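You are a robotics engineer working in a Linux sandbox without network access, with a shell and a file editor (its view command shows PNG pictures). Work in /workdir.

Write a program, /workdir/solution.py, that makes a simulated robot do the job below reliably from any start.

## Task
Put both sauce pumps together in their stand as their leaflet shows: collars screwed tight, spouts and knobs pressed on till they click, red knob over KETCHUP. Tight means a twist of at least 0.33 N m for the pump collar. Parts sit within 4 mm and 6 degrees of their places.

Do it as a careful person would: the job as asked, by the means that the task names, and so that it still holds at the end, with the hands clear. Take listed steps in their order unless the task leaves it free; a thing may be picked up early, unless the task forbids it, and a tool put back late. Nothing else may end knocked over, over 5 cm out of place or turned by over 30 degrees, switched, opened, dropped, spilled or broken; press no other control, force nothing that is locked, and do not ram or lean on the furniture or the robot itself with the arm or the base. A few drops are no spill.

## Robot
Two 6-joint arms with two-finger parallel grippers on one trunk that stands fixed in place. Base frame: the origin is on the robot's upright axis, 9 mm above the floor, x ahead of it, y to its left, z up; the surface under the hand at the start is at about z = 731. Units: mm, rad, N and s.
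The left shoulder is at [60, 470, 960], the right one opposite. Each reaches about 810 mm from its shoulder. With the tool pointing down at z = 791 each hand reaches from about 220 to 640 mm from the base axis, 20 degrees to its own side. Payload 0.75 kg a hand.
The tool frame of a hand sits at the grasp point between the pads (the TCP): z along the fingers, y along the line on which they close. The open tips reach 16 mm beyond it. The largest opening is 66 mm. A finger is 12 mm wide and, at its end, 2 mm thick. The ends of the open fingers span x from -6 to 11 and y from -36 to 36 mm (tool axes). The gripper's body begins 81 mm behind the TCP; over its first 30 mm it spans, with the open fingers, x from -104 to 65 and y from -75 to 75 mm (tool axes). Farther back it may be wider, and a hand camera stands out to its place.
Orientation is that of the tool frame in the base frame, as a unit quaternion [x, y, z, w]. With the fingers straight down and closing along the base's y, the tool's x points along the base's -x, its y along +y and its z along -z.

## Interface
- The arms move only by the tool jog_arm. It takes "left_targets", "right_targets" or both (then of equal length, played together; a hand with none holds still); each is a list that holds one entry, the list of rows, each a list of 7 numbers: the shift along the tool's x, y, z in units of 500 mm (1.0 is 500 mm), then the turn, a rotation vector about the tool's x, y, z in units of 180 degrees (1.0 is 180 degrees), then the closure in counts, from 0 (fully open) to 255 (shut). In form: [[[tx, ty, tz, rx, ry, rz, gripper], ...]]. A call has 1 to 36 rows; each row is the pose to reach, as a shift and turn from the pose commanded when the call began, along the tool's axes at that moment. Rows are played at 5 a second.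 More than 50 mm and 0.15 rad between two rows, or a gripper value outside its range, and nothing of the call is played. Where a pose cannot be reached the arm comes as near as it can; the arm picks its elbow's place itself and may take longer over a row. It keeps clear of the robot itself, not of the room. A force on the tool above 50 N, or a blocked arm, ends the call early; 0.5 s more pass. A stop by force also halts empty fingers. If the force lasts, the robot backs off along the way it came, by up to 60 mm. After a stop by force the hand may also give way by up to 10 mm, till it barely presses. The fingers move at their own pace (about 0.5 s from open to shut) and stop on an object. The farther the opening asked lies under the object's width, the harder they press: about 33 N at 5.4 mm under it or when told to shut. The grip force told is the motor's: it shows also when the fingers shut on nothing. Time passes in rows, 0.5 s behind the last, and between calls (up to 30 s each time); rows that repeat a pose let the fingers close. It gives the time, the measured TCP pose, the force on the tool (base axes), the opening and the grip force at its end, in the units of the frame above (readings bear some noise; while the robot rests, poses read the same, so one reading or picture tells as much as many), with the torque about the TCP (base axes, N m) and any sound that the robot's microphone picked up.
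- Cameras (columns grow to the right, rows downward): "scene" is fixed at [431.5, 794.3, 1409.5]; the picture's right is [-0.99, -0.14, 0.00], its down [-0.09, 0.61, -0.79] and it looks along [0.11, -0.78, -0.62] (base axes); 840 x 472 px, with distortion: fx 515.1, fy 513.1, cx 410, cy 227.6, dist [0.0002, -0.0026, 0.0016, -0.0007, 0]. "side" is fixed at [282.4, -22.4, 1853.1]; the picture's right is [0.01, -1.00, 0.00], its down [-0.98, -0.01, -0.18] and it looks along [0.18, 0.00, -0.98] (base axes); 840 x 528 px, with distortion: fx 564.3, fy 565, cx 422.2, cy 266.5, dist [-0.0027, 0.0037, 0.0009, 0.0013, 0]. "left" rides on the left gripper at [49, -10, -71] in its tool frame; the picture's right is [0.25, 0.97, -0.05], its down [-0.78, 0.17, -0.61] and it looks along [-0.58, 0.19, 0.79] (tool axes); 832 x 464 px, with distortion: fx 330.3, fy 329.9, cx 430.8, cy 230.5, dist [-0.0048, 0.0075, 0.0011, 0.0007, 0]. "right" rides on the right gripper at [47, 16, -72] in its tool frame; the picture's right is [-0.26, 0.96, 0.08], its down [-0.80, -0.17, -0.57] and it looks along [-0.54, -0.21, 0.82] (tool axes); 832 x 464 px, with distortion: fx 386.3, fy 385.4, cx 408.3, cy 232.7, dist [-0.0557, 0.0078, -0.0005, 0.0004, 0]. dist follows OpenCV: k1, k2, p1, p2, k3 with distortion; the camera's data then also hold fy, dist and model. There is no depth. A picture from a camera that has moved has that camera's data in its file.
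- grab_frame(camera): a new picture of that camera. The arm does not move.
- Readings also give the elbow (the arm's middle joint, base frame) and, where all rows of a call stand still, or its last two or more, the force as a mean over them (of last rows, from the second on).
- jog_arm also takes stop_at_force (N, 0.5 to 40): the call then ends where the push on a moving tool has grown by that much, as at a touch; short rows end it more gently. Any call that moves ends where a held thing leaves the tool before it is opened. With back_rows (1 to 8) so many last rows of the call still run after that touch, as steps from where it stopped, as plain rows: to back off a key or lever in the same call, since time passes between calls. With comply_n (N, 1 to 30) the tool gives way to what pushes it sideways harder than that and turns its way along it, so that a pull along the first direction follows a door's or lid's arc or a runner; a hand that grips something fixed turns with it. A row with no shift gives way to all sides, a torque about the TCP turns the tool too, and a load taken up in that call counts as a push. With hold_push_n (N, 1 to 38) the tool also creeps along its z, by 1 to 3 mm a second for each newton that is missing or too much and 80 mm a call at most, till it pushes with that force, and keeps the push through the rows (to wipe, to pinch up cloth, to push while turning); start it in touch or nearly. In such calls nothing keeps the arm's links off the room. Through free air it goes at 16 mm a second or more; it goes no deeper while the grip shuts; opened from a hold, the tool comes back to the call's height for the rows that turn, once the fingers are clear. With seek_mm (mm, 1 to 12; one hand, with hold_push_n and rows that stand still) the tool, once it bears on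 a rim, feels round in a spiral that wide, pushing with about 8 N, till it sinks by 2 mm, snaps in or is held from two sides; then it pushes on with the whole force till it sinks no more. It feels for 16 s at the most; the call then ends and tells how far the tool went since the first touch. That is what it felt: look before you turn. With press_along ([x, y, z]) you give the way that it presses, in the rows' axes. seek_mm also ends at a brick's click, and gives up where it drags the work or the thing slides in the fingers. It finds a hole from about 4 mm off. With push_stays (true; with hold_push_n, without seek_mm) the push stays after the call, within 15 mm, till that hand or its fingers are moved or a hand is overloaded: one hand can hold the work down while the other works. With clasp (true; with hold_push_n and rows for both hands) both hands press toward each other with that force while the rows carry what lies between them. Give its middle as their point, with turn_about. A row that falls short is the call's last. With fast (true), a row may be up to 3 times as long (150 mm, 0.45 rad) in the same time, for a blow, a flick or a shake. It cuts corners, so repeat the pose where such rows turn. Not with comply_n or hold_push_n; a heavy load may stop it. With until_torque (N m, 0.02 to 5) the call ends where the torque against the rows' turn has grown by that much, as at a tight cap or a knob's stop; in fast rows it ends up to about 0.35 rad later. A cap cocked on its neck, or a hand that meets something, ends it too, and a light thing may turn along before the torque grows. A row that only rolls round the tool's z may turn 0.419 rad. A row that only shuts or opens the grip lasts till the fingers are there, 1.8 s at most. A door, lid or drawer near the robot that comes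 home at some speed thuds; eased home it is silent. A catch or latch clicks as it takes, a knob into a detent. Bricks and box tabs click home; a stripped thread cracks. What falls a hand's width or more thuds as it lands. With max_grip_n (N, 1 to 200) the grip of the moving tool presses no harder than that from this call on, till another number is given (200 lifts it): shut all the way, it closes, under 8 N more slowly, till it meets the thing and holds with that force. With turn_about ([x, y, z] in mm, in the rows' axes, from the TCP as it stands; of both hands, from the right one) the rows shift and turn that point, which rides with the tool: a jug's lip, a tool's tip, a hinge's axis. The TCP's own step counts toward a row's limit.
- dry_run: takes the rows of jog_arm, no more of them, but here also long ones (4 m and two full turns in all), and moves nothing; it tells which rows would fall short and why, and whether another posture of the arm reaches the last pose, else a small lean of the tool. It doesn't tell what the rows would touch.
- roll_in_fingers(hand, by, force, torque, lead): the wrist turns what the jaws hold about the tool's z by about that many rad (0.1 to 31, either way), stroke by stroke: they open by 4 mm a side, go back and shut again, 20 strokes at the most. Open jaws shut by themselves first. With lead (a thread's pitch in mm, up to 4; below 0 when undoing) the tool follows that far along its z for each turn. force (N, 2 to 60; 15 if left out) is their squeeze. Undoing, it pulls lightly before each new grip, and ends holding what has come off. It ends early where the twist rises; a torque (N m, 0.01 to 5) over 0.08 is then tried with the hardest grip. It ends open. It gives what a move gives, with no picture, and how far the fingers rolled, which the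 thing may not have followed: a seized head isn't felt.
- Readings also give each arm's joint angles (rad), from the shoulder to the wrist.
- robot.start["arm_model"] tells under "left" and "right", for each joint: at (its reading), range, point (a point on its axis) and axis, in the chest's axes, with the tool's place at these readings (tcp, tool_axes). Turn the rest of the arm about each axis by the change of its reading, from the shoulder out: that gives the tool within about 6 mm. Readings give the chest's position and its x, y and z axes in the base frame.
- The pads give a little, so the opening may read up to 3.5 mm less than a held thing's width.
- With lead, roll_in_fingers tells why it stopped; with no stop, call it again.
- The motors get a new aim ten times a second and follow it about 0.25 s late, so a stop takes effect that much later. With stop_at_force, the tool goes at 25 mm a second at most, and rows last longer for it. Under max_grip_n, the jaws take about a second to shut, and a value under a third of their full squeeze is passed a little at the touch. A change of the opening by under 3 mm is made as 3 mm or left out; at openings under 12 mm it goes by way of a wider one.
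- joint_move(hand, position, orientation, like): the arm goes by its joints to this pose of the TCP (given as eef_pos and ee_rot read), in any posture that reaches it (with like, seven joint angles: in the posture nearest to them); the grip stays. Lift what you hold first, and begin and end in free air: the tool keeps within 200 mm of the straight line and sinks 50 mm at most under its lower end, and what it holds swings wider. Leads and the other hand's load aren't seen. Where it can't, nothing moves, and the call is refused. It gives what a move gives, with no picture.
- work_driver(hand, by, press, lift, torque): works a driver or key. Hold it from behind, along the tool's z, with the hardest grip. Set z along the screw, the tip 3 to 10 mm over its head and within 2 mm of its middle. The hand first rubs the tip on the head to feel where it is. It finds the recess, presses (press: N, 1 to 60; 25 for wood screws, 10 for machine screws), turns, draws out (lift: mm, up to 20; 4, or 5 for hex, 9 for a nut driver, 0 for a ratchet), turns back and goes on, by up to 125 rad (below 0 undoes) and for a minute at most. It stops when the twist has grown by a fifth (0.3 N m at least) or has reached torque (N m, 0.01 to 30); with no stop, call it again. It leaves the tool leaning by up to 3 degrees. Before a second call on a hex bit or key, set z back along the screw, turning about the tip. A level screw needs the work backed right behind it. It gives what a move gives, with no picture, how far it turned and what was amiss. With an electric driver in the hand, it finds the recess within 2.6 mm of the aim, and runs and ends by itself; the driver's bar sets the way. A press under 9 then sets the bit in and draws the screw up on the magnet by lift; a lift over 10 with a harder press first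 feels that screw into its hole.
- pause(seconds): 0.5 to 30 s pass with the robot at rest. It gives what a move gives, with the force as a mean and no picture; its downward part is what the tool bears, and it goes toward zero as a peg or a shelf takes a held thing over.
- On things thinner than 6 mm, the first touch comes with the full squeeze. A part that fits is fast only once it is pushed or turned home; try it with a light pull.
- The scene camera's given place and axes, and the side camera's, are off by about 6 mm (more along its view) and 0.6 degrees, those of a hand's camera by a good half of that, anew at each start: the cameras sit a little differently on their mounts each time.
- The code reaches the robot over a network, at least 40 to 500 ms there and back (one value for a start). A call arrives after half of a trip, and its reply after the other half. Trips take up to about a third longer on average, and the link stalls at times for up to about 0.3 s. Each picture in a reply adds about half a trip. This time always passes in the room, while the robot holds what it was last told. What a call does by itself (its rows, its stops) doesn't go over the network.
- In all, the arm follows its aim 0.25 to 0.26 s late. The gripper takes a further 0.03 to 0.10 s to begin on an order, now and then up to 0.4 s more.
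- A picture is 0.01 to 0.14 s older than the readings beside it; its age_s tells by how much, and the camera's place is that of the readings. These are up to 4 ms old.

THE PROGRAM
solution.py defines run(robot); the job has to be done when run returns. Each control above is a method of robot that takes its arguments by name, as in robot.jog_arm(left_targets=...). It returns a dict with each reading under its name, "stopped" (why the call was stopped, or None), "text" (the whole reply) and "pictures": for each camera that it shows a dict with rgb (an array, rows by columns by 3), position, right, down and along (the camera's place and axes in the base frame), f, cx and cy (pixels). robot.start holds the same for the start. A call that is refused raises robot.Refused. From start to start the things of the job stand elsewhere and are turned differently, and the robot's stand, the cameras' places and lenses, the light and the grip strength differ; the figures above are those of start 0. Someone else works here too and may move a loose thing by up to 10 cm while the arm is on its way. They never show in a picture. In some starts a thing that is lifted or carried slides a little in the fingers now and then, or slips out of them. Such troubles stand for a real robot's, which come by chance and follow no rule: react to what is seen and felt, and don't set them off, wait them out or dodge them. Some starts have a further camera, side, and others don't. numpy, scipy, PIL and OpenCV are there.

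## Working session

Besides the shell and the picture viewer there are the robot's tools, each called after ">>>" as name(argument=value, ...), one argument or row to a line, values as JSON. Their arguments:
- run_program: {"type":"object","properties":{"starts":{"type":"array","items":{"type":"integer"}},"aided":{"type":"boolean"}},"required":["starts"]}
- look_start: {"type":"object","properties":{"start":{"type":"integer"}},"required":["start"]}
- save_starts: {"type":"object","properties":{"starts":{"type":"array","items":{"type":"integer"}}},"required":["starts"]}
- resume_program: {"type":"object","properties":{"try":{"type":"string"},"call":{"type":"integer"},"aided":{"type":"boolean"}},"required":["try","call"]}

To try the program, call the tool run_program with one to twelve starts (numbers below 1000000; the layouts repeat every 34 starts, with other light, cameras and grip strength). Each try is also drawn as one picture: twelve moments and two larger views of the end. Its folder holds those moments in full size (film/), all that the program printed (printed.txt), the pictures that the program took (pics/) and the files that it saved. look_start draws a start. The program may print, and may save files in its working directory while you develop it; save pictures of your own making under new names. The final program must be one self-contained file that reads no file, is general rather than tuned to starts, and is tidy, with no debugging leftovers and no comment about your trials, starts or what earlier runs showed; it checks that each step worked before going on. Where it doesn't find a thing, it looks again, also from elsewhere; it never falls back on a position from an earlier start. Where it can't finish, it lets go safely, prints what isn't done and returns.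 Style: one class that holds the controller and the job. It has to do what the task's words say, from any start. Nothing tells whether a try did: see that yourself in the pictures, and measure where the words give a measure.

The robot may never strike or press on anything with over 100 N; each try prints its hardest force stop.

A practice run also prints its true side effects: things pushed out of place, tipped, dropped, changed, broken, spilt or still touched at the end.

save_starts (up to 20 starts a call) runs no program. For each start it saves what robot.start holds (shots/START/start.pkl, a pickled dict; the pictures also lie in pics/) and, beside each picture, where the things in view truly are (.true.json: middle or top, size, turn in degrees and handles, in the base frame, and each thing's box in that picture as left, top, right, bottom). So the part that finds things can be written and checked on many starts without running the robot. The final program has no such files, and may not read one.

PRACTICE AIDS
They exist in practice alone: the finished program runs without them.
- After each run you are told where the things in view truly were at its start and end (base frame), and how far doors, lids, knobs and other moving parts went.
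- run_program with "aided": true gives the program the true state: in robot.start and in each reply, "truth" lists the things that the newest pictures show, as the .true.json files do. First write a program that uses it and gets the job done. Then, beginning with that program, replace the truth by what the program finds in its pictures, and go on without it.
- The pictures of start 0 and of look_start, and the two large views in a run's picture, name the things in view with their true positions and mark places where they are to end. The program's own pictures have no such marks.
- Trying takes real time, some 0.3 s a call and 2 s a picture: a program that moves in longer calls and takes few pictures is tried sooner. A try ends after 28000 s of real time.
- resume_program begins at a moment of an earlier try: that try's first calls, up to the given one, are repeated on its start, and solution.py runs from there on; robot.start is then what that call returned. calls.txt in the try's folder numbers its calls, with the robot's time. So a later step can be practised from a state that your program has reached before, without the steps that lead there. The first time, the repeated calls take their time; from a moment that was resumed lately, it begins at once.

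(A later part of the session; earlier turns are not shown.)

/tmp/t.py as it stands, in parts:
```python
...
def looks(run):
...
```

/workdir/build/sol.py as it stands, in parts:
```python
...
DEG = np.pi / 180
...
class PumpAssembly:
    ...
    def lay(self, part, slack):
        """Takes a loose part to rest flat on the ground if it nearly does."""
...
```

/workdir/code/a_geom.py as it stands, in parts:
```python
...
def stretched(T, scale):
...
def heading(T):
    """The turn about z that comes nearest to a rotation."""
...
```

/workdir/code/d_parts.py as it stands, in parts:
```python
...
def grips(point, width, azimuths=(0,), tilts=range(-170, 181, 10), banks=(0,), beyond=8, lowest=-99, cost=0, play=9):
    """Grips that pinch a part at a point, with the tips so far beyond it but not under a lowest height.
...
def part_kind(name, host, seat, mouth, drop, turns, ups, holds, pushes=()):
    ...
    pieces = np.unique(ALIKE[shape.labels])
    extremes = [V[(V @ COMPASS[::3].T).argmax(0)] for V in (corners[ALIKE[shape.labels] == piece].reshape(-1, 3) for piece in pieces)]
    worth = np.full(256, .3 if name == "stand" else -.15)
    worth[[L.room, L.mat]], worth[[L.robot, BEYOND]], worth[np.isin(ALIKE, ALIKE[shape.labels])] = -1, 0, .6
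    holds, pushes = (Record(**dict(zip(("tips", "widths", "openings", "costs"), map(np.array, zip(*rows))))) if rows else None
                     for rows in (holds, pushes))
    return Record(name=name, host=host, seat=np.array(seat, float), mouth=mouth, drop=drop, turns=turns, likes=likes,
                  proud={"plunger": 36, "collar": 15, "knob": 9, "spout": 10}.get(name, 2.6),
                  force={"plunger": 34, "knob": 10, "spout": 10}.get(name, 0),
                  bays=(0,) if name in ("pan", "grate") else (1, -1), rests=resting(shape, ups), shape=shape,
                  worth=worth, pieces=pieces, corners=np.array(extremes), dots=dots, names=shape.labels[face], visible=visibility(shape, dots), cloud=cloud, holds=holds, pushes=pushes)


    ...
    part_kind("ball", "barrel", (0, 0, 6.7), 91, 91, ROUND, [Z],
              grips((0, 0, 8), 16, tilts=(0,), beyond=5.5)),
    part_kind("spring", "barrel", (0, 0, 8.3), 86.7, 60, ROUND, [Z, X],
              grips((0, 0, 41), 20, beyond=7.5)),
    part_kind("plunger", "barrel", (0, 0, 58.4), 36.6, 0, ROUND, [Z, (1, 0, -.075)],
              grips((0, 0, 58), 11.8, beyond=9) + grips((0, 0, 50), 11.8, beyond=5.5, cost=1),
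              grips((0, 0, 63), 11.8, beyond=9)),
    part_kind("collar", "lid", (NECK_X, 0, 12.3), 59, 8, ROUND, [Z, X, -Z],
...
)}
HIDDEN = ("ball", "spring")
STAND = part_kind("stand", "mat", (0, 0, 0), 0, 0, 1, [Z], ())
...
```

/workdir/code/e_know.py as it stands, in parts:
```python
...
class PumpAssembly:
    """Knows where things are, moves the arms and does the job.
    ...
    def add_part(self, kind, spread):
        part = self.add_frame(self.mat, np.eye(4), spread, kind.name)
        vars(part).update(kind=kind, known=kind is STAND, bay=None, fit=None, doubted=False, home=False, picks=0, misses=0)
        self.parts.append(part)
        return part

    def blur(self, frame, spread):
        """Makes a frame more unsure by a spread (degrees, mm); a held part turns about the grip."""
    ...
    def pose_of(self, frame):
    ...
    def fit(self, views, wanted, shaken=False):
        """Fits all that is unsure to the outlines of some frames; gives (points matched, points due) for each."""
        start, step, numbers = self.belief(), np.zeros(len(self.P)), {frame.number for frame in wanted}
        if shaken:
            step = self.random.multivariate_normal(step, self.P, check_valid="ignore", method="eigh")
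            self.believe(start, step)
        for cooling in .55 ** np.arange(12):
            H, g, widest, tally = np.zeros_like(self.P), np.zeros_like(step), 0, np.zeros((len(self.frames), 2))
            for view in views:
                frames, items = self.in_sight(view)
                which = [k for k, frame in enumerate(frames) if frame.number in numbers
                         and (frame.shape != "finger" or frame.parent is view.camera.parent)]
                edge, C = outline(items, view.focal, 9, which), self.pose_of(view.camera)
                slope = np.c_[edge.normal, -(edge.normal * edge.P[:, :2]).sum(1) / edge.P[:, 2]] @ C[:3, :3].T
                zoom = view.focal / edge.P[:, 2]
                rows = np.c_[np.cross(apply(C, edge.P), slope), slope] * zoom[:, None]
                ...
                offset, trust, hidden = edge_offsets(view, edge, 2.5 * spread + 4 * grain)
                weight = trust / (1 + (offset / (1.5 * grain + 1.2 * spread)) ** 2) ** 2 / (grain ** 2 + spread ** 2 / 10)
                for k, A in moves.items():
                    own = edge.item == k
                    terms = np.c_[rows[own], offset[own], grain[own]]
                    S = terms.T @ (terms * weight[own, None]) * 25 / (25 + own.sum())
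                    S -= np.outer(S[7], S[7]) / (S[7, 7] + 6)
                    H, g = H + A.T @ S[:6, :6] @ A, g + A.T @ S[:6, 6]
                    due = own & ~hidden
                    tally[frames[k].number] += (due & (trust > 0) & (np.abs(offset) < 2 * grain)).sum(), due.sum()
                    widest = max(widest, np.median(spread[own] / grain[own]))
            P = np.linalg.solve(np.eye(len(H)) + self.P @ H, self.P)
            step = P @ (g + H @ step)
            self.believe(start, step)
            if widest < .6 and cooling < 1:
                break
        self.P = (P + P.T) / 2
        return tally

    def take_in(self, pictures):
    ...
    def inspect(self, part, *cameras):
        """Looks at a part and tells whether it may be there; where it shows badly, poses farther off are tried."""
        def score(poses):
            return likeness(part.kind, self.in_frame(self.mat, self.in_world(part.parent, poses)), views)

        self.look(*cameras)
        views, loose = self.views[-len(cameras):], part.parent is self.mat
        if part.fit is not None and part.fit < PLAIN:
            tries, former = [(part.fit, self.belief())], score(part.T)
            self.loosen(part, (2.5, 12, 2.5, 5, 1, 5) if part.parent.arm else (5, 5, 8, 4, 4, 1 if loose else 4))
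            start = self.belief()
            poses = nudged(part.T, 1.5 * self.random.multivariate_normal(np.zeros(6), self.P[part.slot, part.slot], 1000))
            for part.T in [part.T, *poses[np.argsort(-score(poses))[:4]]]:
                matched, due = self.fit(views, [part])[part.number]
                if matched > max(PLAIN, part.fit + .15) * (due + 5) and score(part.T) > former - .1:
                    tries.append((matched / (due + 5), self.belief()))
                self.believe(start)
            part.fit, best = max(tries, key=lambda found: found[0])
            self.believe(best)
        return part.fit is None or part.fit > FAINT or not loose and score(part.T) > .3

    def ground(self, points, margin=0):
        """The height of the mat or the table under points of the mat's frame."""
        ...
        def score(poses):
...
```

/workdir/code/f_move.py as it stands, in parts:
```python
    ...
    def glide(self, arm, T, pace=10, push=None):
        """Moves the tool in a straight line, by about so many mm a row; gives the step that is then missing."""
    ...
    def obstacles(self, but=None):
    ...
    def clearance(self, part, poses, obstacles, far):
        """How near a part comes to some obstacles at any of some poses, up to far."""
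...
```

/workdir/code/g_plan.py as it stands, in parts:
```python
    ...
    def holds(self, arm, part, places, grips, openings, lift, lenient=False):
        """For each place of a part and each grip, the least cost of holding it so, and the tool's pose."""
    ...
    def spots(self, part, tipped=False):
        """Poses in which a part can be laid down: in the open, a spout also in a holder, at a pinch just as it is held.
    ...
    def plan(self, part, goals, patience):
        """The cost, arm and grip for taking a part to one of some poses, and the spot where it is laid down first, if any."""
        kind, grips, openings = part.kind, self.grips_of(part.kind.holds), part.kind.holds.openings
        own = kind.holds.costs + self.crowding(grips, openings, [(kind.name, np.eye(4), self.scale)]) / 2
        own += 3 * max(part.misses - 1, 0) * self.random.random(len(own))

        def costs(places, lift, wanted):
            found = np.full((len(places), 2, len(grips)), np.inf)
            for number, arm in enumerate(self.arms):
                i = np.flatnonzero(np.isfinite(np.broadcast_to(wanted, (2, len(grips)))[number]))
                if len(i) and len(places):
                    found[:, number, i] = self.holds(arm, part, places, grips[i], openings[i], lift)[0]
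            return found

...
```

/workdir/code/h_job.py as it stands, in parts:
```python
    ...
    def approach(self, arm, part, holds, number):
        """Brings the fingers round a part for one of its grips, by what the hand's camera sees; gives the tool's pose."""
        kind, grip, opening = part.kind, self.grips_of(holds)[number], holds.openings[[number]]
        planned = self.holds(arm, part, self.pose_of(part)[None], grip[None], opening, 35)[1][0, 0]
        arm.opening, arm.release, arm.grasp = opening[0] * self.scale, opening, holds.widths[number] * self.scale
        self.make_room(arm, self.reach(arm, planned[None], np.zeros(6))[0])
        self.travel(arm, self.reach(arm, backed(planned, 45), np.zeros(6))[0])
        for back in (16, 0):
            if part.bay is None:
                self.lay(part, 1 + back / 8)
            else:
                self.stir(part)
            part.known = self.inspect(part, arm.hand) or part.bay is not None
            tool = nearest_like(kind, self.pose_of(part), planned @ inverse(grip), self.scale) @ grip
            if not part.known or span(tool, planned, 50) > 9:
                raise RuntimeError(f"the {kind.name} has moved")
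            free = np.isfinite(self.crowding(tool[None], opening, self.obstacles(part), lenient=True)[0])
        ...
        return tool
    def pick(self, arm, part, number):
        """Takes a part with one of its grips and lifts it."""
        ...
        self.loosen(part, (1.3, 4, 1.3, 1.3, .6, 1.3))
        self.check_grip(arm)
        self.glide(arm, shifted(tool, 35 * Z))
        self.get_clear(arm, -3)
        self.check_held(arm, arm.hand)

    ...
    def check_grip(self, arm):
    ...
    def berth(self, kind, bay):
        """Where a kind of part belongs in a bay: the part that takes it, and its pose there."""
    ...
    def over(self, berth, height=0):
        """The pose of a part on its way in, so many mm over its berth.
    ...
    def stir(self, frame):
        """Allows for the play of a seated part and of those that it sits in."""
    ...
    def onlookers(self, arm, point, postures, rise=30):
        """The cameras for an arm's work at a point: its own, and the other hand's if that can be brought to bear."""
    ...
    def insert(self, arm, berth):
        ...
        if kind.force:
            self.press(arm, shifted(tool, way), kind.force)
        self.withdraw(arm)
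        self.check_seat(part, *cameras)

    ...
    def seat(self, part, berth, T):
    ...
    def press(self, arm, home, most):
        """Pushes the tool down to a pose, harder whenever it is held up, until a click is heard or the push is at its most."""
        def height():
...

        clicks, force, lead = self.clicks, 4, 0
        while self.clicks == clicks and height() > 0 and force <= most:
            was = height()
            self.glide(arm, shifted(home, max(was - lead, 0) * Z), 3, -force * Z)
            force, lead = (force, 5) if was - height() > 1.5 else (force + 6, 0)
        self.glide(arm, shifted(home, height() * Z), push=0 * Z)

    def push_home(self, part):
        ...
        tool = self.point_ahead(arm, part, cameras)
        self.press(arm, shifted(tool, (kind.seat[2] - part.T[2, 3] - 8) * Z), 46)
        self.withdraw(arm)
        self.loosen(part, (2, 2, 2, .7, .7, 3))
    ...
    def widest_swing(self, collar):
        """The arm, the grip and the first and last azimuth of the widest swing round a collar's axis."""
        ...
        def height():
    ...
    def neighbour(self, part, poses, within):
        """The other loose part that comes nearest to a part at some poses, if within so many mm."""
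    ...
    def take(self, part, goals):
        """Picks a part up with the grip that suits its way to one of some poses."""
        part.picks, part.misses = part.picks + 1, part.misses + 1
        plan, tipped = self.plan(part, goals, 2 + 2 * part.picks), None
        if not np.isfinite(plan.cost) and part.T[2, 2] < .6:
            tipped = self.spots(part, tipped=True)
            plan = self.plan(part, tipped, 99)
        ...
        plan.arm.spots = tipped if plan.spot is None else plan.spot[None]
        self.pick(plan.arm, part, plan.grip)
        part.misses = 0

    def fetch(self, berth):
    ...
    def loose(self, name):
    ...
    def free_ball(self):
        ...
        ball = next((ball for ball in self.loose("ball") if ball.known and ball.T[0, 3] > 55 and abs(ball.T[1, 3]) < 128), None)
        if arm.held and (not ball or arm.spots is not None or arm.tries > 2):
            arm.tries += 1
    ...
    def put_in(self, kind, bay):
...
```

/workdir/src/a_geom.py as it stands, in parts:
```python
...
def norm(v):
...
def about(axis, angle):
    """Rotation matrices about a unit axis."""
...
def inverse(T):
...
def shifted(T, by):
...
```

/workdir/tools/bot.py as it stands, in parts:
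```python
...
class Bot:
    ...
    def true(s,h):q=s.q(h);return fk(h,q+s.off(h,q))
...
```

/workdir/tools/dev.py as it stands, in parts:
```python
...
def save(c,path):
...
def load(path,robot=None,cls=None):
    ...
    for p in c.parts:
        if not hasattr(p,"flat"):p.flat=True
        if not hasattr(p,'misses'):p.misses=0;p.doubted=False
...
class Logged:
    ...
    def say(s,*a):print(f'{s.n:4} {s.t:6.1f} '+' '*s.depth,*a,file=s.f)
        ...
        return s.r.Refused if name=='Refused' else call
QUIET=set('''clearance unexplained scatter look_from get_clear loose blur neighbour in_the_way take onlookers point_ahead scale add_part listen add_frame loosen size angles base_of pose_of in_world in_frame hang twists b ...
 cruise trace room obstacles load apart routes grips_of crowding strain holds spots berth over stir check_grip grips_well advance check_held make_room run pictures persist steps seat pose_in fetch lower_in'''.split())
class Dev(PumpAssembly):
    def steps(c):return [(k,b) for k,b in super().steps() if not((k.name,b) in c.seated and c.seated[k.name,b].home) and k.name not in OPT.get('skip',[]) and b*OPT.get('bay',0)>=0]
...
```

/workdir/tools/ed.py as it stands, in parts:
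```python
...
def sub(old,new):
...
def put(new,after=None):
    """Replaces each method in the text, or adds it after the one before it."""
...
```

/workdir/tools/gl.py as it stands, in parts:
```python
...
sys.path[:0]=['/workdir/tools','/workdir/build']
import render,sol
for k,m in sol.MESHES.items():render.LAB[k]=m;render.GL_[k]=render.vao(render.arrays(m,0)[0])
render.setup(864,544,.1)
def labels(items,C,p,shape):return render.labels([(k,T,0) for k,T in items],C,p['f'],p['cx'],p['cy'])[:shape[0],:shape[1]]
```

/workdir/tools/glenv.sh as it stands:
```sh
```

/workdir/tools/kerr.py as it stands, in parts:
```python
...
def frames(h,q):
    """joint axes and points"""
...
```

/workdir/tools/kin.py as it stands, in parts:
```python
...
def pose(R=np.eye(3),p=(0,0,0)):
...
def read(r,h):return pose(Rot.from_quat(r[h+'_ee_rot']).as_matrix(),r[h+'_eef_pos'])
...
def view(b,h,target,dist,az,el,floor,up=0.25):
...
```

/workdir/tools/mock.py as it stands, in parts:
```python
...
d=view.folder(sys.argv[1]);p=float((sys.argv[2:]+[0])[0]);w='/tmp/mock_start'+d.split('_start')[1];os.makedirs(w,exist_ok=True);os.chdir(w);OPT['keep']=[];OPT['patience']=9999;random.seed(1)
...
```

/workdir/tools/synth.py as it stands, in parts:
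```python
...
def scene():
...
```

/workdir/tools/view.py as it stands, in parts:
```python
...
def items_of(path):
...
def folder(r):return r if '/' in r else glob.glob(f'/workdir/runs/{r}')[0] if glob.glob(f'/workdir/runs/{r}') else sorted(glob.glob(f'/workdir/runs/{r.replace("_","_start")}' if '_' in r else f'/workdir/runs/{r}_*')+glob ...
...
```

```bash
cd /workdir && . tools/env.sh && cat > /tmp/e3.py <<'EOF'
from ed import *
# press
sub('''        clicks, force, lead = self.clicks, 4, 0
        while self.clicks == clicks and height() > 0 and force <= most:
            was = height()
            self.glide(arm, shifted(home, max(was - lead, 0) * Z), 3, -force * Z)
            force, lead = (force, 5) if was - height() > 1.5 else (force + 6, 0)
''','''        clicks, force = self.clicks, 3
        while self.clicks == clicks and height() > 0 and force <= most:
            was = height()
            self.glide(arm, shifted(home, (was - 3) * Z), 3, -force * Z)
            force += 4 * (was - height() < 2)
''')
sub("(kind.seat[2] - part.T[2, 3] - 8) * Z), 46)\n","(kind.seat[2] - part.T[2, 3] - 8) * Z), 43)\n        self.set_upright(arm, part, cameras)\n")
sub('''            self.press(arm, shifted(tool, way), kind.force)
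''','''            self.press(arm, shifted(tool, way), kind.force)
        self.set_upright(arm, part, cameras)
''')
sub('force={"plunger": 34, "knob": 10, "spout": 10}','force={"plunger": 35, "knob": 7, "spout": 7}')
put('''    def set_upright(self, arm, part, cameras):
        """Draws the rod of a plunger over the middle of its barrel, while a push keeps the barrel from tipping."""
        tool, aside = self.pose_of(arm.tool), np.zeros(3)
        for _ in range(4 * (part.kind.name == "plunger")):
            self.stir(part.parent)
            self.blur(part, (2, 2, 0, .3, .3, .5))
            self.inspect(part, *cameras)
            lean = (self.pose_of(part) - self.mat.T)[:3, 2]
            self.robot.say("set_upright", lean / DEG, part.fit)
            if norm(lean) < 2 * DEG:
                break
            aside = np.clip(aside - 52 * lean, -8, 8)
            for force in (14, 0):
                self.glide(arm, shifted(tool, aside), 2, -force * Z)
''',after="point_ahead")
# ends of long parts
sub('''"""Fits all that is unsure to the outlines of some frames; gives (points matched, points due) for each."""''',
'''"""Fits all that is unsure to the outlines of some frames; gives (points matched, points due) for each.

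        The sides of a long part count only as far as its ends match too.
        """''')
sub("np.zeros((len(self.frames), 2))","np.zeros((len(self.frames), 4))")
sub('''                    due = own & ~hidden
                    tally[frames[k].number] += (due & (trust > 0) & (np.abs(offset) < 2 * grain)).sum(), due.sum()
''','''                    marks, M = own & ~hidden & [(trust > 0) & (np.abs(offset) < 2 * grain), own], items[k][1]
                    ends = (np.abs((edge.P - M[:3, 3]) @ M[:3, 1]) > 90 * self.scale ** 2) & (frames[k].shape in LONG)
                    tally[frames[k].number] += np.r_[marks, marks & ends].sum(1)
''')
sub('''        self.P = (P + P.T) / 2
        return tally
''','''        self.P, (matched, due, ends_matched, ends_due) = (P + P.T) / 2, tally.T
        return np.c_[np.minimum(matched, 2.5 * due * (ends_matched + 1) / (ends_due + 1)), due]
''')
sub('HIDDEN = ("ball", "spring")','LONG, HIDDEN = ("pan", "grate"), ("ball", "spring")')
sub('''            for part.T in [part.T, *poses[np.argsort(-score(poses))[:4]]]:
''','''            slides = np.outer(range(-100, 101, 20) if part.shape in LONG else [0], Y)
            for part.T in [*part.T @ pose(at=slides), *poses[np.argsort(-score(poses))[:4]]]:
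''')
sub('''        self.check_grip(arm)
        if not self.inspect(arm.held, *cameras):
''','''        self.check_grip(arm)
        was = inverse(arm.held.T)
        if not self.inspect(arm.held, *cameras) or norm((inverse(arm.held.T) - was)[:3, 3]) > 15:
''')
sub('''        part.known = self.inspect(part, arm.hand)
        self.lay(part, 1)
''','''        part.known = self.inspect(part, arm.hand) and arm.tries < 3
        self.lay(part, 1)
''')
# hindrances and grips that failed
put('''    def hindrance(self, part, goals, cost):
        """A loose part, if any, without which it costs far less to take a part to one of some poses."""
        other = self.neighbour(part, np.r_[self.pose_of(part)[None], goals[:1]], 70)
        if not other:
            return None
        other.known = False
        found = other if self.plan(part, goals, 6).cost < min(cost - 15, 60) else self.hindrance(part, goals, cost)
        other.known = True
        return found
''',after="in_the_way")
sub('''        if not np.isfinite(plan.cost) and part.T[2, 2] < .6:
''','''        other = plan.cost > 30 and self.hindrance(part, goals, plan.cost)
        if other:
            return self.take(other, self.spots(other))
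        if not np.isfinite(plan.cost) and part.T[2, 2] < .6:
''')
sub('''        self.pick(plan.arm, part, plan.grip)
        part.misses = 0
''','''        widths = part.kind.holds.widths
        part.shunned += (part.misses > 1) * 3 * ((widths == widths[plan.grip]) + self.random.random(len(widths)))
        self.pick(plan.arm, part, plan.grip)
        part.misses, part.shunned = 0, 0
''')
sub('''"""Picks a part up with the grip that suits its way to one of some poses."""''','''"""Picks a part up with the grip that suits its way to one of some poses, or else what hinders that."""''')
sub('''self.scale)]) / 2
        own += 3 * max(part.misses - 1, 0) * self.random.random(len(own))
''','''self.scale)]) / 2
''')
sub("own = kind.holds.costs + self.crowding","own = kind.holds.costs + part.shunned + self.crowding")
sub("home=False, picks=0, misses=0)","home=False,\n                          picks=0, misses=0, shunned=0)")
sub("if arm.held and (not ball or arm.spots is not None or arm.tries > 2):",'if arm.held and (not ball or arm.held.shape != "barrel" or arm.spots is not None or arm.tries > 2):')
EOF
python /tmp/e3.py; sed -i 's/        if not hasattr(p,"flat"):p.flat=True/        if not hasattr(p,"flat"):p.flat=True\n        if not hasattr(p,"shunned"):p.shunned=0/' tools/dev.py; sed -i "s/QUIET=set('''clearance/QUIET=set('''set_upright clearance/" tools/dev.py; python tools/build.py; cat tools/tdry.py tools/tplan.py tools/mock.py
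```

```text
2116 lines 447694 bytes
import dev,tplan,time,sys,view
from dev import *
def scene(n):
    k=view.items_of(f'boot/shots_{n}/looks.pkl')[-1]
    c=PumpAssembly(Record(start=pickle.load(open(f'/workdir/shots/{n}/start.pkl','rb'))));st=[f for f in k['frames'] if f[0]=='stand'][0];c.mat.T=st[1];c.surveyed=True;c.offsets[0]=np.log(st[2])
    for kind in KINDS.values():
        fs=[f for f in k['frames'] if f[0]==kind.name]
        for i,_ in enumerate(kind.bays):
            part=c.add_frame(c.mat,c.in_frame(c.mat,fs[i][1]) if i<len(fs) else pose(at=(-230,len(c.parts)*60%500-250,-8))@kind.rests[0],np.zeros(6),kind.name);part.kind,part.bay,part.misses,part.picks,part.doubted=kind,None,0,0,False;c.parts.append(part);c.lay(part,1)
    return c
if __name__=='__main__':
  for r in sys.argv[1:]:
    c=load(sorted(glob.glob(f'{view.folder(r)}/state_*put_in.pkl'))[0]) if '_' in r else scene(r)
    for p in c.parts:
        if not p.known:p.known=True;p.T=pose(at=(-220,0,-8))
    print(r,c.mat.T[:2,3].round(),' '.join(f'{o[0]}{o[1]:+}:{o[2]}{o[3] if len(o)>3 else ""}' for o in tplan.dry(c,len(sys.argv)==2) if len(o)<4 or o[2]=='FAIL' or o[2]>14 or len(o[3])),flush=True)
import sys,pickle,time,numpy as np
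sys.path[:0]=['/workdir/tools','/workdir/build'];import sol
from sol import *
np.set_printoptions(precision=1,suppress=True,linewidth=150)
sol.load_net=lambda:None
def desc(T):z=T[:3,2];return f'tilt {np.degrees(np.arccos(-z[2])):.0f} az {np.degrees(np.arctan2(z[1],z[0])):.0f}'
def dry(c,verbose=True):
    out=[]
    for kind in KINDS.values():
        for bay in sorted(kind.bays,key=lambda bay:bay*c.mat.T[1,3]):
            if (kind.name,bay) in c.seated:continue
            ps=[p for p in c.parts if p.kind is kind and p.bay is None and p.known]
            if not ps:out.append((kind.name,bay,'missing'));continue
            part=max(ps,key=lambda p:p.T[1,3]*bay) if kind.name!='knob' or not hasattr(ps[0],'red') else max(ps,key=lambda p:p.red*bay)
            for attempt in range(5):
                t=time.process_time();goal=c.over(c.berth(kind,bay),kind.drop);p=c.plan(part,goal[None],4+2*attempt);t=time.process_time()-t
                if not np.isfinite(p.cost):out.append((kind.name,bay,'FAIL',part.T[:3,3].round()));verbose and print(out[-1]);break
                g=c.grips_of(kind.holds)[[p.grip]];o=kind.holds.openings[[p.grip]];c0,T0=c.holds(p.arm,part,c.pose_of(part)[None],g,o,35);c1,T1=c.holds(p.arm,part,(goal if p.spot is None else p.spot)[None],g,o,kind.mouth-kind.drop+14 if p.spot is None else 30)
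                if attempt==0:out.append((kind.name,bay,round(p.cost,1),'' if p.spot is None else 'H' if kind.name=='spout' and p.spot[2,2]>.9 else '*'))
                if verbose:print(f'{kind.name:8}{bay:2} {p.arm.hand:5} cost {p.cost:5.1f} {t:4.1f}s open {o[0]:.0f} from {c.pose_of(part)[:3,3]} ({c0[0,0]:.1f} {desc(T0[0,0])}) to {"goal" if p.spot is None else p.spot[:3,3]} ({c1[0,0]:.1f} {desc(T1[0,0])})',flush=True)
                if p.spot is None:break
                part.T=c.in_frame(c.mat,p.spot)
            part.parent=c.berth(kind,bay).host;part.T=pose(at=kind.seat*[1,bay,1]);part.bay=bay;c.seated[kind.name,bay]=part
            if kind.name=='collar':
                try:w=c.widest_swing(part);out.append(('sw',bay,f'{w.arm.hand[0]}{desc(w.grip).split()[1]}/{(w.first-w.last)/DEG:.0f}'))
                except RuntimeError:out.append(('sw',bay,'FAIL'))
    return out
"""python tools/mock.py RUN [P_TROUBLE]: runs the flow without physics or pictures, to catch errors; trace in /tmp/mock_startN"""
import dev,view,sys,random
from dev import *
d=view.folder(sys.argv[1]);p=float((sys.argv[2:]+[0])[0]);w='/tmp/mock_start'+d.split('_start')[1];os.makedirs(w,exist_ok=True);os.chdir(w);OPT['keep']=[];OPT['patience']=9999;random.seed(1)
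class Fake:
    Refused=type('Refused',(Exception,),{});start={};t=0
    def reply(s,k={},**more):
        r=dict(text='',stopped=None,time=s.t)
        for a in c.arms:
            q=s.q[a.hand];T=links(a.shoulder,q)[3];h=a.hand
            if h+'_targets' in k:
                v=np.array(k[h+'_targets'][0][-1]);A=a.aim@pose(turn(v[3:6]*np.pi),v[:3]*500)
                if norm((A-T)[:3,3])>40:T=A;q=joints(a.shoulder,A,a.q)[0]
            r.update({h+'_eef_pos':T[:3,3],h+'_ee_rot':Rotation.from_matrix(T[:3,:3]).as_quat(),h+'_joint angles':np.insert(q*np.where([1,0,0,1,0,1],-SIDE[h],1),2,0),h+'_gripper_width':a.opening or (a.grasp if random.random()>p/4 else 0),h+'_contact_force':np.zeros(3),h+'_moment':np.array([0,0,.7*any(getattr(x,'turned',0)>17 and not x.home for x in c.parts)])})
        return {**r,**more}
    def jog_arm(s,**k):
        n=len(next(v for x,v in k.items() if 'targets' in x)[0]);assert 0<n<37;s.t+=n*.2+.7;return s.reply(k,stopped='blocked' if random.random()<p/4 else None,text='heard: snap'*s.hard)
    def joint_move(s,**k):return s.reply()
    def pause(s,**k):return s.reply()
F=Fake();F.hard=False
class Mock(Dev):
    def pictures(c,*n):F.t+=.7*len(n);return {x:0 for x in n}
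    def take_in(c,pictures):
        for x in c.parts:x.fit=None if random.random()>p/3 else 0.
        for x in c.parts:
            if x.kind.name=='collar' and x.bay:x.turned=getattr(x,'turned',0)+1.3;x.T=pose(at=x.kind.seat+max(8-x.turned/2.2,0)*Z)
        return 1
    def hop(c,arm,q):F.q[arm.hand]=q;return super().hop(arm,q)
    def fit(c,*a):return np.zeros((len(c.frames),2))
    def find(c,part,views,effort=0):
        if part.kind.name in('ball','spring') and part.bay:return 0
        c.hang(part,c.mat,np.zeros(6))
        if not part.known:part.T=first[part.number]
        part.known=True;part.fit=.8;return .8
    def drive(c,arm,path,push=None):
        F.q[arm.hand]=np.array(path[-1])-c.offsets[arm.slot];F.hard=bool(push is not None and push[2]<-20);return super().drive(arm,path,push)
R=Logged(F);c=load(sorted(glob.glob(d+'/state_*put_in.pkl'))[0],R,Mock);F.q={a.hand:a.q for a in c.arms};first={x.number:x.T for x in c.parts}
c.run();print('calls',R.n,'time',round(F.t))
```

```bash
cd /workdir && . tools/env.sh && ls boot | tr '\n' ' ' | cut -c1-600; python - <<'EOF'
s=open('/workdir/tools/mock.py').read()
s=s.replace("d=view.folder(sys.argv[1]);p=float((sys.argv[2:]+[0])[0]);w='/tmp/mock_start'+d.split('_start')[1];","d=view.folder(sys.argv[1]) if '_' in sys.argv[1] else '_start'+sys.argv[1];p=float((sys.argv[2:]+[0])[0]);w='/tmp/mock_start'+d.split('_start')[1];")
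s=s.replace("R=Logged(F);c=load(sorted(glob.glob(d+'/state_*put_in.pkl'))[0],R,Mock);","""def scene(n):
    k=view.items_of(f'/workdir/boot/shots_{n}/looks.pkl')[-1]
    c=PumpAssembly(Record(start=pickle.load(open(f'/workdir/shots/{n}/start.pkl','rb'))));st=[f for f in k['frames'] if f[0]=='stand'][0];c.mat.T=pose(about(Z,heading(st[1])),st[1][:3,3]);c.surveyed=True;c.offsets[0]=np.log(st[2]);c.ketchup=1;lost=[]
    for kind in KINDS.values():
        fs=[f for f in k['frames'] if f[0]==kind.name]
        for i,_ in enumerate(kind.bays):
            part=c.add_part(kind,np.zeros(6));part.known=True;part.red=i;lost+=[kind.name]*(i>=len(fs))
            part.T=stretched(inverse(st[1])@fs[i][1],1/st[2]) if i<len(fs) else pose(at=(-230,len(c.parts)*60%500-250,-10))@kind.rests[0];c.lay(part,1)
    if lost:print('lost',*lost)
    save(c,'s.pkl');return 's.pkl'
R=Logged(F);c=load(sorted(glob.glob(d+'/state_*put_in.pkl'))[0] if '_' in sys.argv[1] else scene(sys.argv[1]),R,Mock);""")
s+="""
import re
t=open('trace.txt').read()
print('plans',*[f'{a}:{float(b):.0f}' for a,b in re.findall(r'plan (\\w+)#.*cost=(\\S+)',t) if float(b)>16],'| picks',t.count(' pick left')+t.count(' pick right'),'hindr',*re.findall(r'hindrance (\\w+)',t))
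"""
s=s.replace("    def hop(c,arm,q)","""    def onlookers(c,arm,*a):
        r=super().onlookers(arm,*a)
        if len(r)<2:print('alone:'+(arm.held.shape if arm.held else 'push'))
        return r
    def free_ball(c):
        for b in c.loose('ball'):
            if b.T[0,3]>55 and abs(b.T[1,3])<128:b.T=pose(at=(85,np.copysign(140,b.T[1,3]),0))
        return True
    def hop(c,arm,q)""")
open('/workdir/tools/mock.py','w').write(s)
EOF
time python tools/mock.py 025_166 2>&1 | tail -12 | tr '\n' ' '; time (for n in 0 1 2 3 4 5 6 7 8 9 10 11; do echo "$n: $(python tools/mock.py $n 2>&1 | uniq -c | tr -s ' ' | sed 's/^ 1 //;s/Both pumps.*/OK/' | tr '\n' ' ' | cut -c1-400)"; done)
```

```text
runs_006_start3 runs_006_start6 runs_010_start10 runs_010_start17 runs_010_start23 shots_0 shots_1 shots_10 shots_11 shots_12 shots_13 shots_14 shots_15 shots_16 shots_17 shots_18 shots_19 shots_2 shots_20 shots_21 shots_22 shots_23 shots_24 shots_25 shots_26 shots_27 shots_28 shots_29 shots_3 shots_30 shots_31 shots_32 shots_33 shots_34 shots_35 shots_36 shots_37 shots_38 shots_39 shots_4 shots_40 shots_41 shots_42 shots_44 shots_45 shots_46 shots_47 shots_48 shots_49 shots_5 shots_50 shots_51 shots_52 shots_53 shots_6 shots_7 shots_8 shots_9 
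Not done: knob, knob, spout, spout calls 612 time 1462 plans grate:inf grate:inf grate:inf | picks 18 hindr grate grate grate 0: lost spout Not done: knob, knob, spout, spout calls 611 time 1432 plans | picks 18 hindr 
1: lost spout Not done: knob, knob, spout, spout calls 628 time 1438 plans | picks 18 hindr 
2: alone:ball Not done: knob, knob, spout, spout calls 635 time 1486 plans pan:16 | picks 20 hindr 
3: alone:plunger Not done: knob, knob, spout, spout calls 636 time 1452 plans | picks 19 hindr 
4: Not done: knob, knob, spout, spout calls 613 time 1443 plans | picks 18 hindr 
5:  2 alone:ball Not done: knob, knob, spout, spout calls 621 time 1469 plans | picks 19 hindr 
6: lost spout Not done: knob, knob, spout, spout calls 610 time 1447 plans | picks 18 hindr 
7: lost spout  10 Trouble: the spring cannot be reached Not done: spring, plunger, plunger, collar, collar, knob, knob, spout, spout calls 184 time 541 plans spring:inf spring:inf spring:inf spring:inf spring:inf spring:inf spring:inf spring:inf spring:inf spring:inf spring:inf spring:inf spring:inf spring:inf spring:inf spring:inf spring:inf spring:inf spring:inf spring:inf spring:inf spring:inf spr
8: Not done: knob, knob, spout, spout calls 638 time 1489 plans | picks 19 hindr 
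9: lost spout Not done: knob, knob, spout, spout calls 625 time 1474 plans | picks 19 hindr 
10: alone:ball Not done: knob, knob, spout, spout calls 619 time 1416 plans | picks 18 hindr 
11: lost pan grate spout spout Not done: knob, knob, spout, spout calls 625 time 1470 plans pan:17 | picks 19 hindr 
real	0m18.594s
user	0m13.524s
sys	0m0.103s

real	7m13.908s
user	5m18.322s
sys	0m3.558s
```

```bash
cd /workdir && . tools/env.sh && python - <<'EOF'
s=open('/workdir/tools/mock.py').read()
s=s.replace("F.hard=bool(push is not None and push[2]<-20);","F.hard=bool(push is not None and c.most>40);")
s=s.replace("    def hop(c,arm,q)","""    most=0
    def press(c,arm,home,most):
        c.most=most
        try:super().press(arm,home,most)
        finally:c.most=0
    def screw(c,p):
        if len(sys.argv)>2:return super().screw(p)
        w=c.widest_swing(p);p.home=True;p.T=pose(at=p.kind.seat)
        if w.first-w.last<50*DEG:print('swing',round((w.first-w.last)/DEG))
    def hop(c,arm,q)""")
open('/workdir/tools/mock.py','w').write(s)
EOF
cat tools/tfail.py; python - <<'EOF'
import json,glob
for n in (7,41):
  for f in glob.glob(f'/workdir/shots/{n}/pics/*.true.json'):
    d=json.load(open(f))
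    d=d['things'] if isinstance(d,dict) and 'things' in d else d
    print(f,[t for t in d if 'spring' in str(t)][:2])
    break
EOF
```

```text
"""python tools/tfail.py N:kind:bay .. : why a plan fails; picture v/a.png"""
import tdry,tplan,sys,json,view
from dev import *
from sheet import sheet
ims=[];lab=[]
for a in sys.argv[1:]:
    n,name,bay=a.split(':');bay=int(bay);c=tdry.scene(n)
    for kind,b in c.steps():
        ps=[p for p in c.parts if p.kind is kind and p.bay is None];part=max(ps,key=lambda p:p.T[1,3]*b)
        if (kind.name,b)==(name,bay):break
        be=c.berth(kind,b);c.seat(part,be,be.T)
    g,o=c.grips_of(kind.holds),kind.holds.openings;own=kind.holds.costs+c.crowding(g,o,[(kind.name,np.eye(4),c.scale)])/2
    W=c.pose_of(part);goal=c.over(c.berth(kind,bay),kind.drop);s=''
    for arm in c.arms:
        for P,lift in((W,35),(goal,kind.mouth-kind.drop+14)):
            co,T=c.holds(arm,part,P[None],g,o,lift);co=co[0]+own;i=co.argmin();s+=f' | {co[i]:.1f} n{np.isfinite(co).sum()} '+(tplan.desc(T[0,i]) if np.isfinite(co[i]) else '')
    print(a,W[:3,3],'up',part.T[2,:3].round(2).tolist(),'low',round(apply(part.T,kind.shape.V)[:,2].min(),1),s)
    K=[k for k in view.items_of(f'boot/shots_{n}/looks.pkl')]
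    for k in [k for k in K if k['name'] in('side','scene')][-2:]:
        ims.append(view.draw(view.undist(cv2.imread(f'shots/{n}/pics/000_{k["name"]}.png'),k['pic']),k,'o',','.join(map(str,apply(W,kind.shape.middle))),110,300));lab.append(a)
sheet(ims,'v/a.png',min(len(ims),6),1,labels=lab)
/workdir/shots/7/pics/000_side.true.json [{'name': 'pump spring', 'centre': [580.0, 309.0, 775.0], 'size': [19.0, 18.0, 47.0], 'yaw': -67.0, 'tilt': 0, 'foot_top_z': [752.0, 799.0], 'box': [518, 368, 529, 379]}, {'name': 'pump spring', 'centre': [663.0, -424.0, 751.0], 'size': [19.0, 18.0, 47.0], 'yaw': -168.0, 'tilt': 90, 'foot_top_z': [742.0, 761.0], 'box': [278, 180, 297, 196]}]
/workdir/shots/41/pics/000_side.true.json [{'name': 'pump spring', 'centre': [580.0, 309.0, 775.0], 'size': [19.0, 18.0, 47.0], 'yaw': -67.0, 'tilt': 0, 'foot_top_z': [752.0, 799.0], 'box': [246, 182, 261, 199]}, {'name': 'pump spring', 'centre': [665.0, -419.0, 751.0], 'size': [19.0, 18.0, 47.0], 'yaw': -178.0, 'tilt': 90, 'foot_top_z': [738.0, 764.0], 'box': [619, 231, 647, 244]}]
```

```bash
cd /workdir && . tools/env.sh && sed -i 's/part.kind,part.bay,part.misses,part.picks,part.doubted=kind,None,0,0,False/part.kind,part.bay,part.misses,part.picks,part.doubted,part.shunned=kind,None,0,0,False,0/' tools/tdry.py && python tools/tfail.py 7:spring:-1 41:spring:-1; ts_ 021_75 300 430 150 | grep "spring" | grep "plan\|xx pick\|find\|seek" | head -20
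```

```text
7:spring:-1 [ 670.7 -443.9  751.6] up [1.0, -0.0, -0.0] low -10.0  | inf n0  | 2.2 n10 tilt 60 az -57 | inf n0  | 1.4 n27 tilt 40 az 33
41:spring:-1 [377.9 -53.1 741.8] up [-0.0, -0.0, 1.0] low -10.0  | 0.3 n44 tilt 20 az -57 | 2.2 n10 tilt 60 az -57 | 0.3 n48 tilt 0 az 139 | 1.4 n27 tilt 40 az 33
331 plan spring#37 [601.9 42.8 847.9] t180 a168 4 -> {cost=2.26 arm=left grip=42 spot=None} 
357 plan spring#38 [608.6 -59.7 848.5] t180 a170 4 -> {cost=inf arm=left grip=0 spot=None} 
357 seek spring#38
373 find spring#38 0.43 [667.3 -444.1 763. ] tilt 101.8 yaw -84.8
373 plan spring#38 [608.6 -59.6 848.5] t180 a164 6 -> {cost=3.27 arm=right grip=48 spot=None} 
379 xx pick RuntimeError('the spring is not in the grip')
381 seek spring#38
387 find spring#38 0.32 [680.3 -443.4 753.5] tilt 81.9 yaw -69.8
387 plan spring#38 [608.6 -59.7 848.5] t180 a163 8 -> {cost=4.60 arm=right grip=50 spot=None} 
395 xx pick RuntimeError('the spring has slid in the grip')
```

View /workdir/v/a.png

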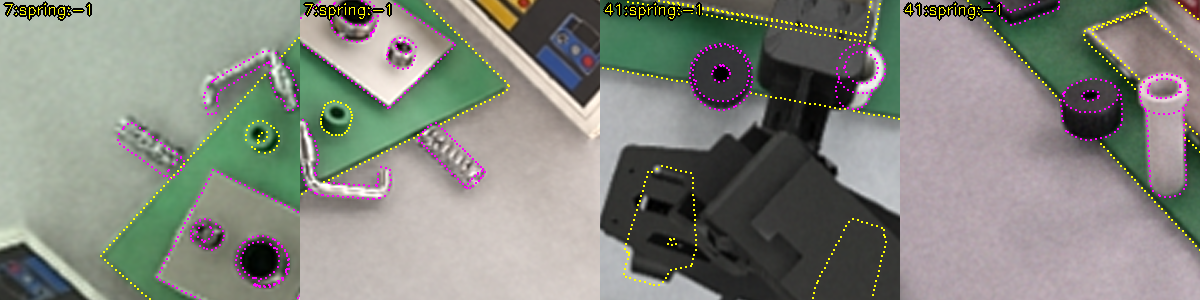

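```bash
cd /workdir && . tools/env.sh && cat tools/tsweep.py; cat > /tmp/e4.py <<'EOF'
from ed import *
sub("grips((0, 0, 8), 16, tilts=(0,), beyond=5.5)),","grips((0, 0, 8), 16, tilts=(0,), beyond=5.5) + grips((0, 0, 8), 16, tilts=(0,), beyond=2.5, cost=4, play=4)),")
sub("grips((0, 0, 41), 20, beyond=7.5)),","grips((0, 0, 41), 20, beyond=7.5) + grips((0, 0, 41), 20, beyond=2.5, cost=4, play=4)),")
sub("grips((0, 0, 58), 11.8, beyond=9) + grips((0, 0, 50), 11.8, beyond=5.5, cost=1),","""grips((0, 0, 58), 11.8, beyond=9) + grips((0, 0, 50), 11.8, beyond=5.5, cost=1)
              + grips((0, 0, 7), 20.6, beyond=2.5, cost=4, play=4),""")
EOF
python /tmp/e4.py; python tools/build.py; python tools/tfail.py 7:spring:-1
```

```text
from tdry import *
for n in (12,32):
    c=scene(n)
    for name in ('pan','grate','jar'):
        k=KINDS[name]
        for bay,p in zip(k.bays,[p for p in c.parts if p.kind is k]):b=c.berth(k,bay);c.seat(p,b,b.T)
    print([p.T[:3,3] for p in c.loose('ball')])
    for arm in c.arms:
        def travel(arm,q,*a):T=links(arm.shoulder,q)[3];print(n,arm.hand,desc(T),'cam',c.in_frame(c.mat,T@arm.mount)[:3,3])
        c.travel=travel
        t=time.time();c.watch(arm,apply(c.mat.T,(85,50*SIDE[arm.hand],8)),rise=43,nearest=192);c.watch(arm,apply(c.mat.T,(76,-60,8)),rise=40);print(time.time()-t)
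    for name in ('lid','barrel'):
        k=KINDS[name]
        for bay,p in zip(k.bays,[p for p in c.parts if p.kind is k]):b=c.berth(k,bay);c.seat(p,b,b.T)
    ball=c.loose('ball')[0]
    for x in (120,100,80,60,30,0):
        row=[]
        for y in (-110,-121,-130,-140,-150,-170,-200):
            ball.T=pose(at=(x,y,0));row.append(c.plan(ball,c.over(c.berth(ball.kind,-1),91)[None],4).cost)
        print(x,np.array(row))
2117 lines 447876 bytes
7:spring:-1 [ 670.7 -443.9  751.6] up [1.0, -0.0, -0.0] low -10.0  | inf n0  | 2.2 n16 tilt 60 az -57 | 6.3 n16 tilt 15 az 9 | 1.4 n40 tilt 40 az 33
```

```bash
cd /workdir && . tools/env.sh && cat > tools/tmap.py <<'EOF'
"""python tools/tmap.py N kinds.. : share of random lying poses that can be planned"""
from tdry import *
rng=np.random.default_rng(1);N=int(sys.argv[1])
for name in sys.argv[2:]:
    bad=[];tot=0;t=time.time();costs=[]
    for n in (4,20,8):
        c=scene(n)
        for kind,b in c.steps():
            part=max(c.loose(kind.name),key=lambda p:p.T[1,3]*b)
            if kind.name==name:break
            be=c.berth(kind,b);c.seat(part,be,be.T)
        k=0
        while k<N:
            at=np.array([rng.uniform(-230,60),rng.uniform(-430,430),0]);at[2]=c.ground(at);r=rng.integers(len(kind.rests))
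            if name in('spring','plunger','barrel'):r=1
            if name=='spout':r%=2
            part.T=pose(about(Z,rng.uniform(0,7)),at)@kind.rests[r]
            if c.clearance(part,c.pose_of(part)[None],c.obstacles(part),5)<1:continue
            k+=1;tot+=1;goals=c.over(c.berth(kind,1 if at[1]>0 else -1),kind.drop)[None];p=c.plan(part,goals,4)
            if not np.isfinite(p.cost) and not c.hindrance(part,goals,p.cost):
                W=c.pose_of(part);bad.append(f'({at[0]:.0f},{at[1]:.0f})r{r}d{min(norm((W[:3,3]-a.shoulder)[:2]) for a in c.arms):.0f}')
    print(name,len(bad),'of',tot,f'{time.time()-t:.0f}s',*bad,flush=True)
EOF
timeout 550 python tools/tmap.py 10 ball spring plunger barrel collar knob
```

```text
ball 0 of 30 6s
spring 1 of 30 13s (1,148)r1d691
plunger 0 of 30 19s
barrel 1 of 30 16s (47,135)r1d658
collar 0 of 30 14s
knob 1 of 30 10s (21,-146)r1d588
```

```bash
cd /workdir && . tools/env.sh && cat >> tools/env.sh <<'EOF'
mock_(){ for n in "$@"; do echo "$n: $(python tools/mock.py $n 2>&1 | uniq -c | tr -s ' ' | sed 's/^ 1 //;s/Both pumps.*/OK/' | tr '\n' ' ' | cut -c1-260)"; done; }
EOF
. tools/env.sh; python tools/mock.py 018_20 .03 2>&1 | tail -4; mock_ 025_166 025_159 13; head -c 1200 runs/025_start151/calls.txt; ls runs/025_start151 | grep -v state | head -20; ls runs/025_start151/pics | wc -l
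```

```text
alone:spout
Both pumps are put together.
calls 485 time 1310
plans | picks 24 hindr
025_166: OK calls 344 time 935 plans grate:inf grate:inf grate:inf | picks 21 hindr grate grate grate 
025_159: Traceback (most recent call last): File "/workdir/tools/mock.py", line 65, in <module> c.run();print('calls',R.n,'time',round(F.t)) ~~~~~^^ File "/workdir/build/sol.py", line 2109, in run left = list(itertools.dropwhile(lambda step: ready and self.put_in(*step
13: lost collar collar spout spout alone:grate alone:spout OK calls 369 time 988 plans spout:18 | picks 22 hindr 
1 1.1 s grab_frame
2 1.4 s grab_frame
3 1.8 s grab_frame
4 2.2 s grab_frame
5 6.6 s joint_move
6 9.6 s jog_arm
7 9.8 s grab_frame
8 12.6 s jog_arm
9 12.8 s grab_frame
10 15.8 s jog_arm
11 16.1 s grab_frame
12 18.8 s jog_arm
13 19.1 s grab_frame
14 20.5 s joint_move
15 23.1 s jog_arm
16 23.5 s grab_frame
17 26.5 s jog_arm
18 26.8 s grab_frame
19 30.8 s jog_arm
20 31.1 s grab_frame
21 33.9 s jog_arm
22 34.1 s grab_frame
23 68.5 s jog_arm
24 68.8 s grab_frame
25 71.1 s jog_arm
26 71.4 s grab_frame
27 73.4 s jog_arm
28 74.6 s jog_arm
29 76.5 s jog_arm
30 76.8 s grab_frame
31 80.7 s jog_arm
32 85.8 s jog_arm
33 90.0 s jog_arm
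34 90.2 s grab_frame
35 90.6 s grab_frame
36 93.1 s jog_arm
37 93.3 s grab_frame
38 93.7 s grab_frame
39 96.1 s jog_arm
40 96.3 s grab_frame
41 96.7 s grab_frame
42 98.9 s jog_arm
43 100.5 s jog_arm
44 102.4 s jog_arm
45 102.7 s grab_frame
46 103.1 s grab_frame
47 107.3 s jog_arm
48 107.6 s grab_frame
49 109.8 s jog_arm
50 110.1 s grab_frame
51 112.2 s jog_arm
52 113.5 s jog_arm
53 115.5 s jog_arm
54 115.7 s grab_frame
55 120.4 s jog_arm
56 126.1 s jog_arm
57 129.9 s jog_arm
58 130.2 s grab_frame
59 130.5 s grab_frame
60 132.7 s jog_arm
61 133.0 s grab_frame
62 133calls.pkl
calls.txt
code.py.txt
film
film.png
looks.pkl
pics
printed.txt
solution.py
trace.txt
670
```

```bash
cd /workdir && . tools/env.sh; python tools/mock.py 025_159 2>&1 | tail -7 | cut -c1-170; ts_ 025_159 0 23 | grep "find .*#" | awk '{printf "%s:%s ", $3,$4}'; for r in 151 153 166; do echo; ts_ 025_$r 0 23 | grep "find .*#" | awk '{printf "%s:%s ", $3,$4}'; done
```

```text
          ~^^^^^^^^^^
  File "/workdir/build/sol.py", line 1958, in choose
    part = max(parts, key=merit)
  File "/workdir/build/sol.py", line 1949, in merit
    return (part.red if part.known else .3) * berth.bay * self.ketchup
            ^^^^^^^^
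AttributeError: 'types.SimpleNamespace' object has no attribute 'red'
pan#23:0.91 grate#24:0.65 jar#25:0.72 jar#26:0.83 lid#27:0.75 lid#28:0.82 barrel#29:0.79 barrel#30:0.83 spout#31:0.78 spout#32:0.55 plunger#33:0.77 plunger#34:0.68 collar#35:0.70 collar#36:0.75 spring#37:0.62 spring#38:0.76 knob#39:0.87 ball#41:0.68 ball#42:0.76 
pan#23:0.89 grate#24:0.77 jar#25:0.78 jar#26:0.72 lid#27:0.88 lid#28:0.78 barrel#29:0.77 barrel#30:0.83 spout#31:0.72 spout#32:0.65 plunger#33:0.84 plunger#34:0.61 collar#35:0.80 collar#36:0.63 spring#37:0.61 spring#38:0.49 knob#39:0.81 knob#40:0.81 ball#41:0.84 ball#42:0.73 
pan#23:0.87 grate#24:0.84 jar#25:0.80 jar#26:0.83 lid#27:0.87 lid#28:0.79 barrel#29:0.86 barrel#30:0.81 spout#31:0.69 spout#32:0.66 plunger#33:0.64 plunger#34:0.77 collar#35:0.81 collar#36:0.80 spring#37:0.73 spring#38:0.79 knob#39:0.81 ball#41:0.89 ball#42:0.62 
pan#23:0.86 grate#24:0.68 jar#25:0.79 jar#26:0.74 lid#27:0.84 lid#28:0.78 barrel#29:0.67 barrel#30:0.78 spout#31:0.74 spout#32:0.57 plunger#33:0.72 plunger#34:0.70 collar#35:0.81 collar#36:0.79 spring#37:0.67 spring#38:0.63 knob#39:0.81 knob#40:0.83 ball#41:0.74 ball#42:0.72 
```

```bash
cd /workdir && . tools/env.sh; python - <<'EOF'
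from ed import *
sub("picks=0, misses=0, shunned=0)","picks=0, misses=0, shunned=0, red=.3)")
EOF
python tools/build.py; sed -i 's/        if not hasattr(p,"shunned"):p.shunned=0/        if not hasattr(p,"shunned"):p.shunned=0\n        if not hasattr(p,"red"):p.red=.3/' tools/dev.py; mock_ 025_159
```

```text
2117 lines 447884 bytes
025_159:  10 Trouble: the knob cannot be reached Not done: knob, spout, spout calls 291 time 820 plans knob:inf knob:inf knob:inf knob:inf knob:inf knob:inf knob:inf knob:inf knob:inf knob:inf | picks 18 hindr knob knob knob knob knob knob knob knob knob knob 
```

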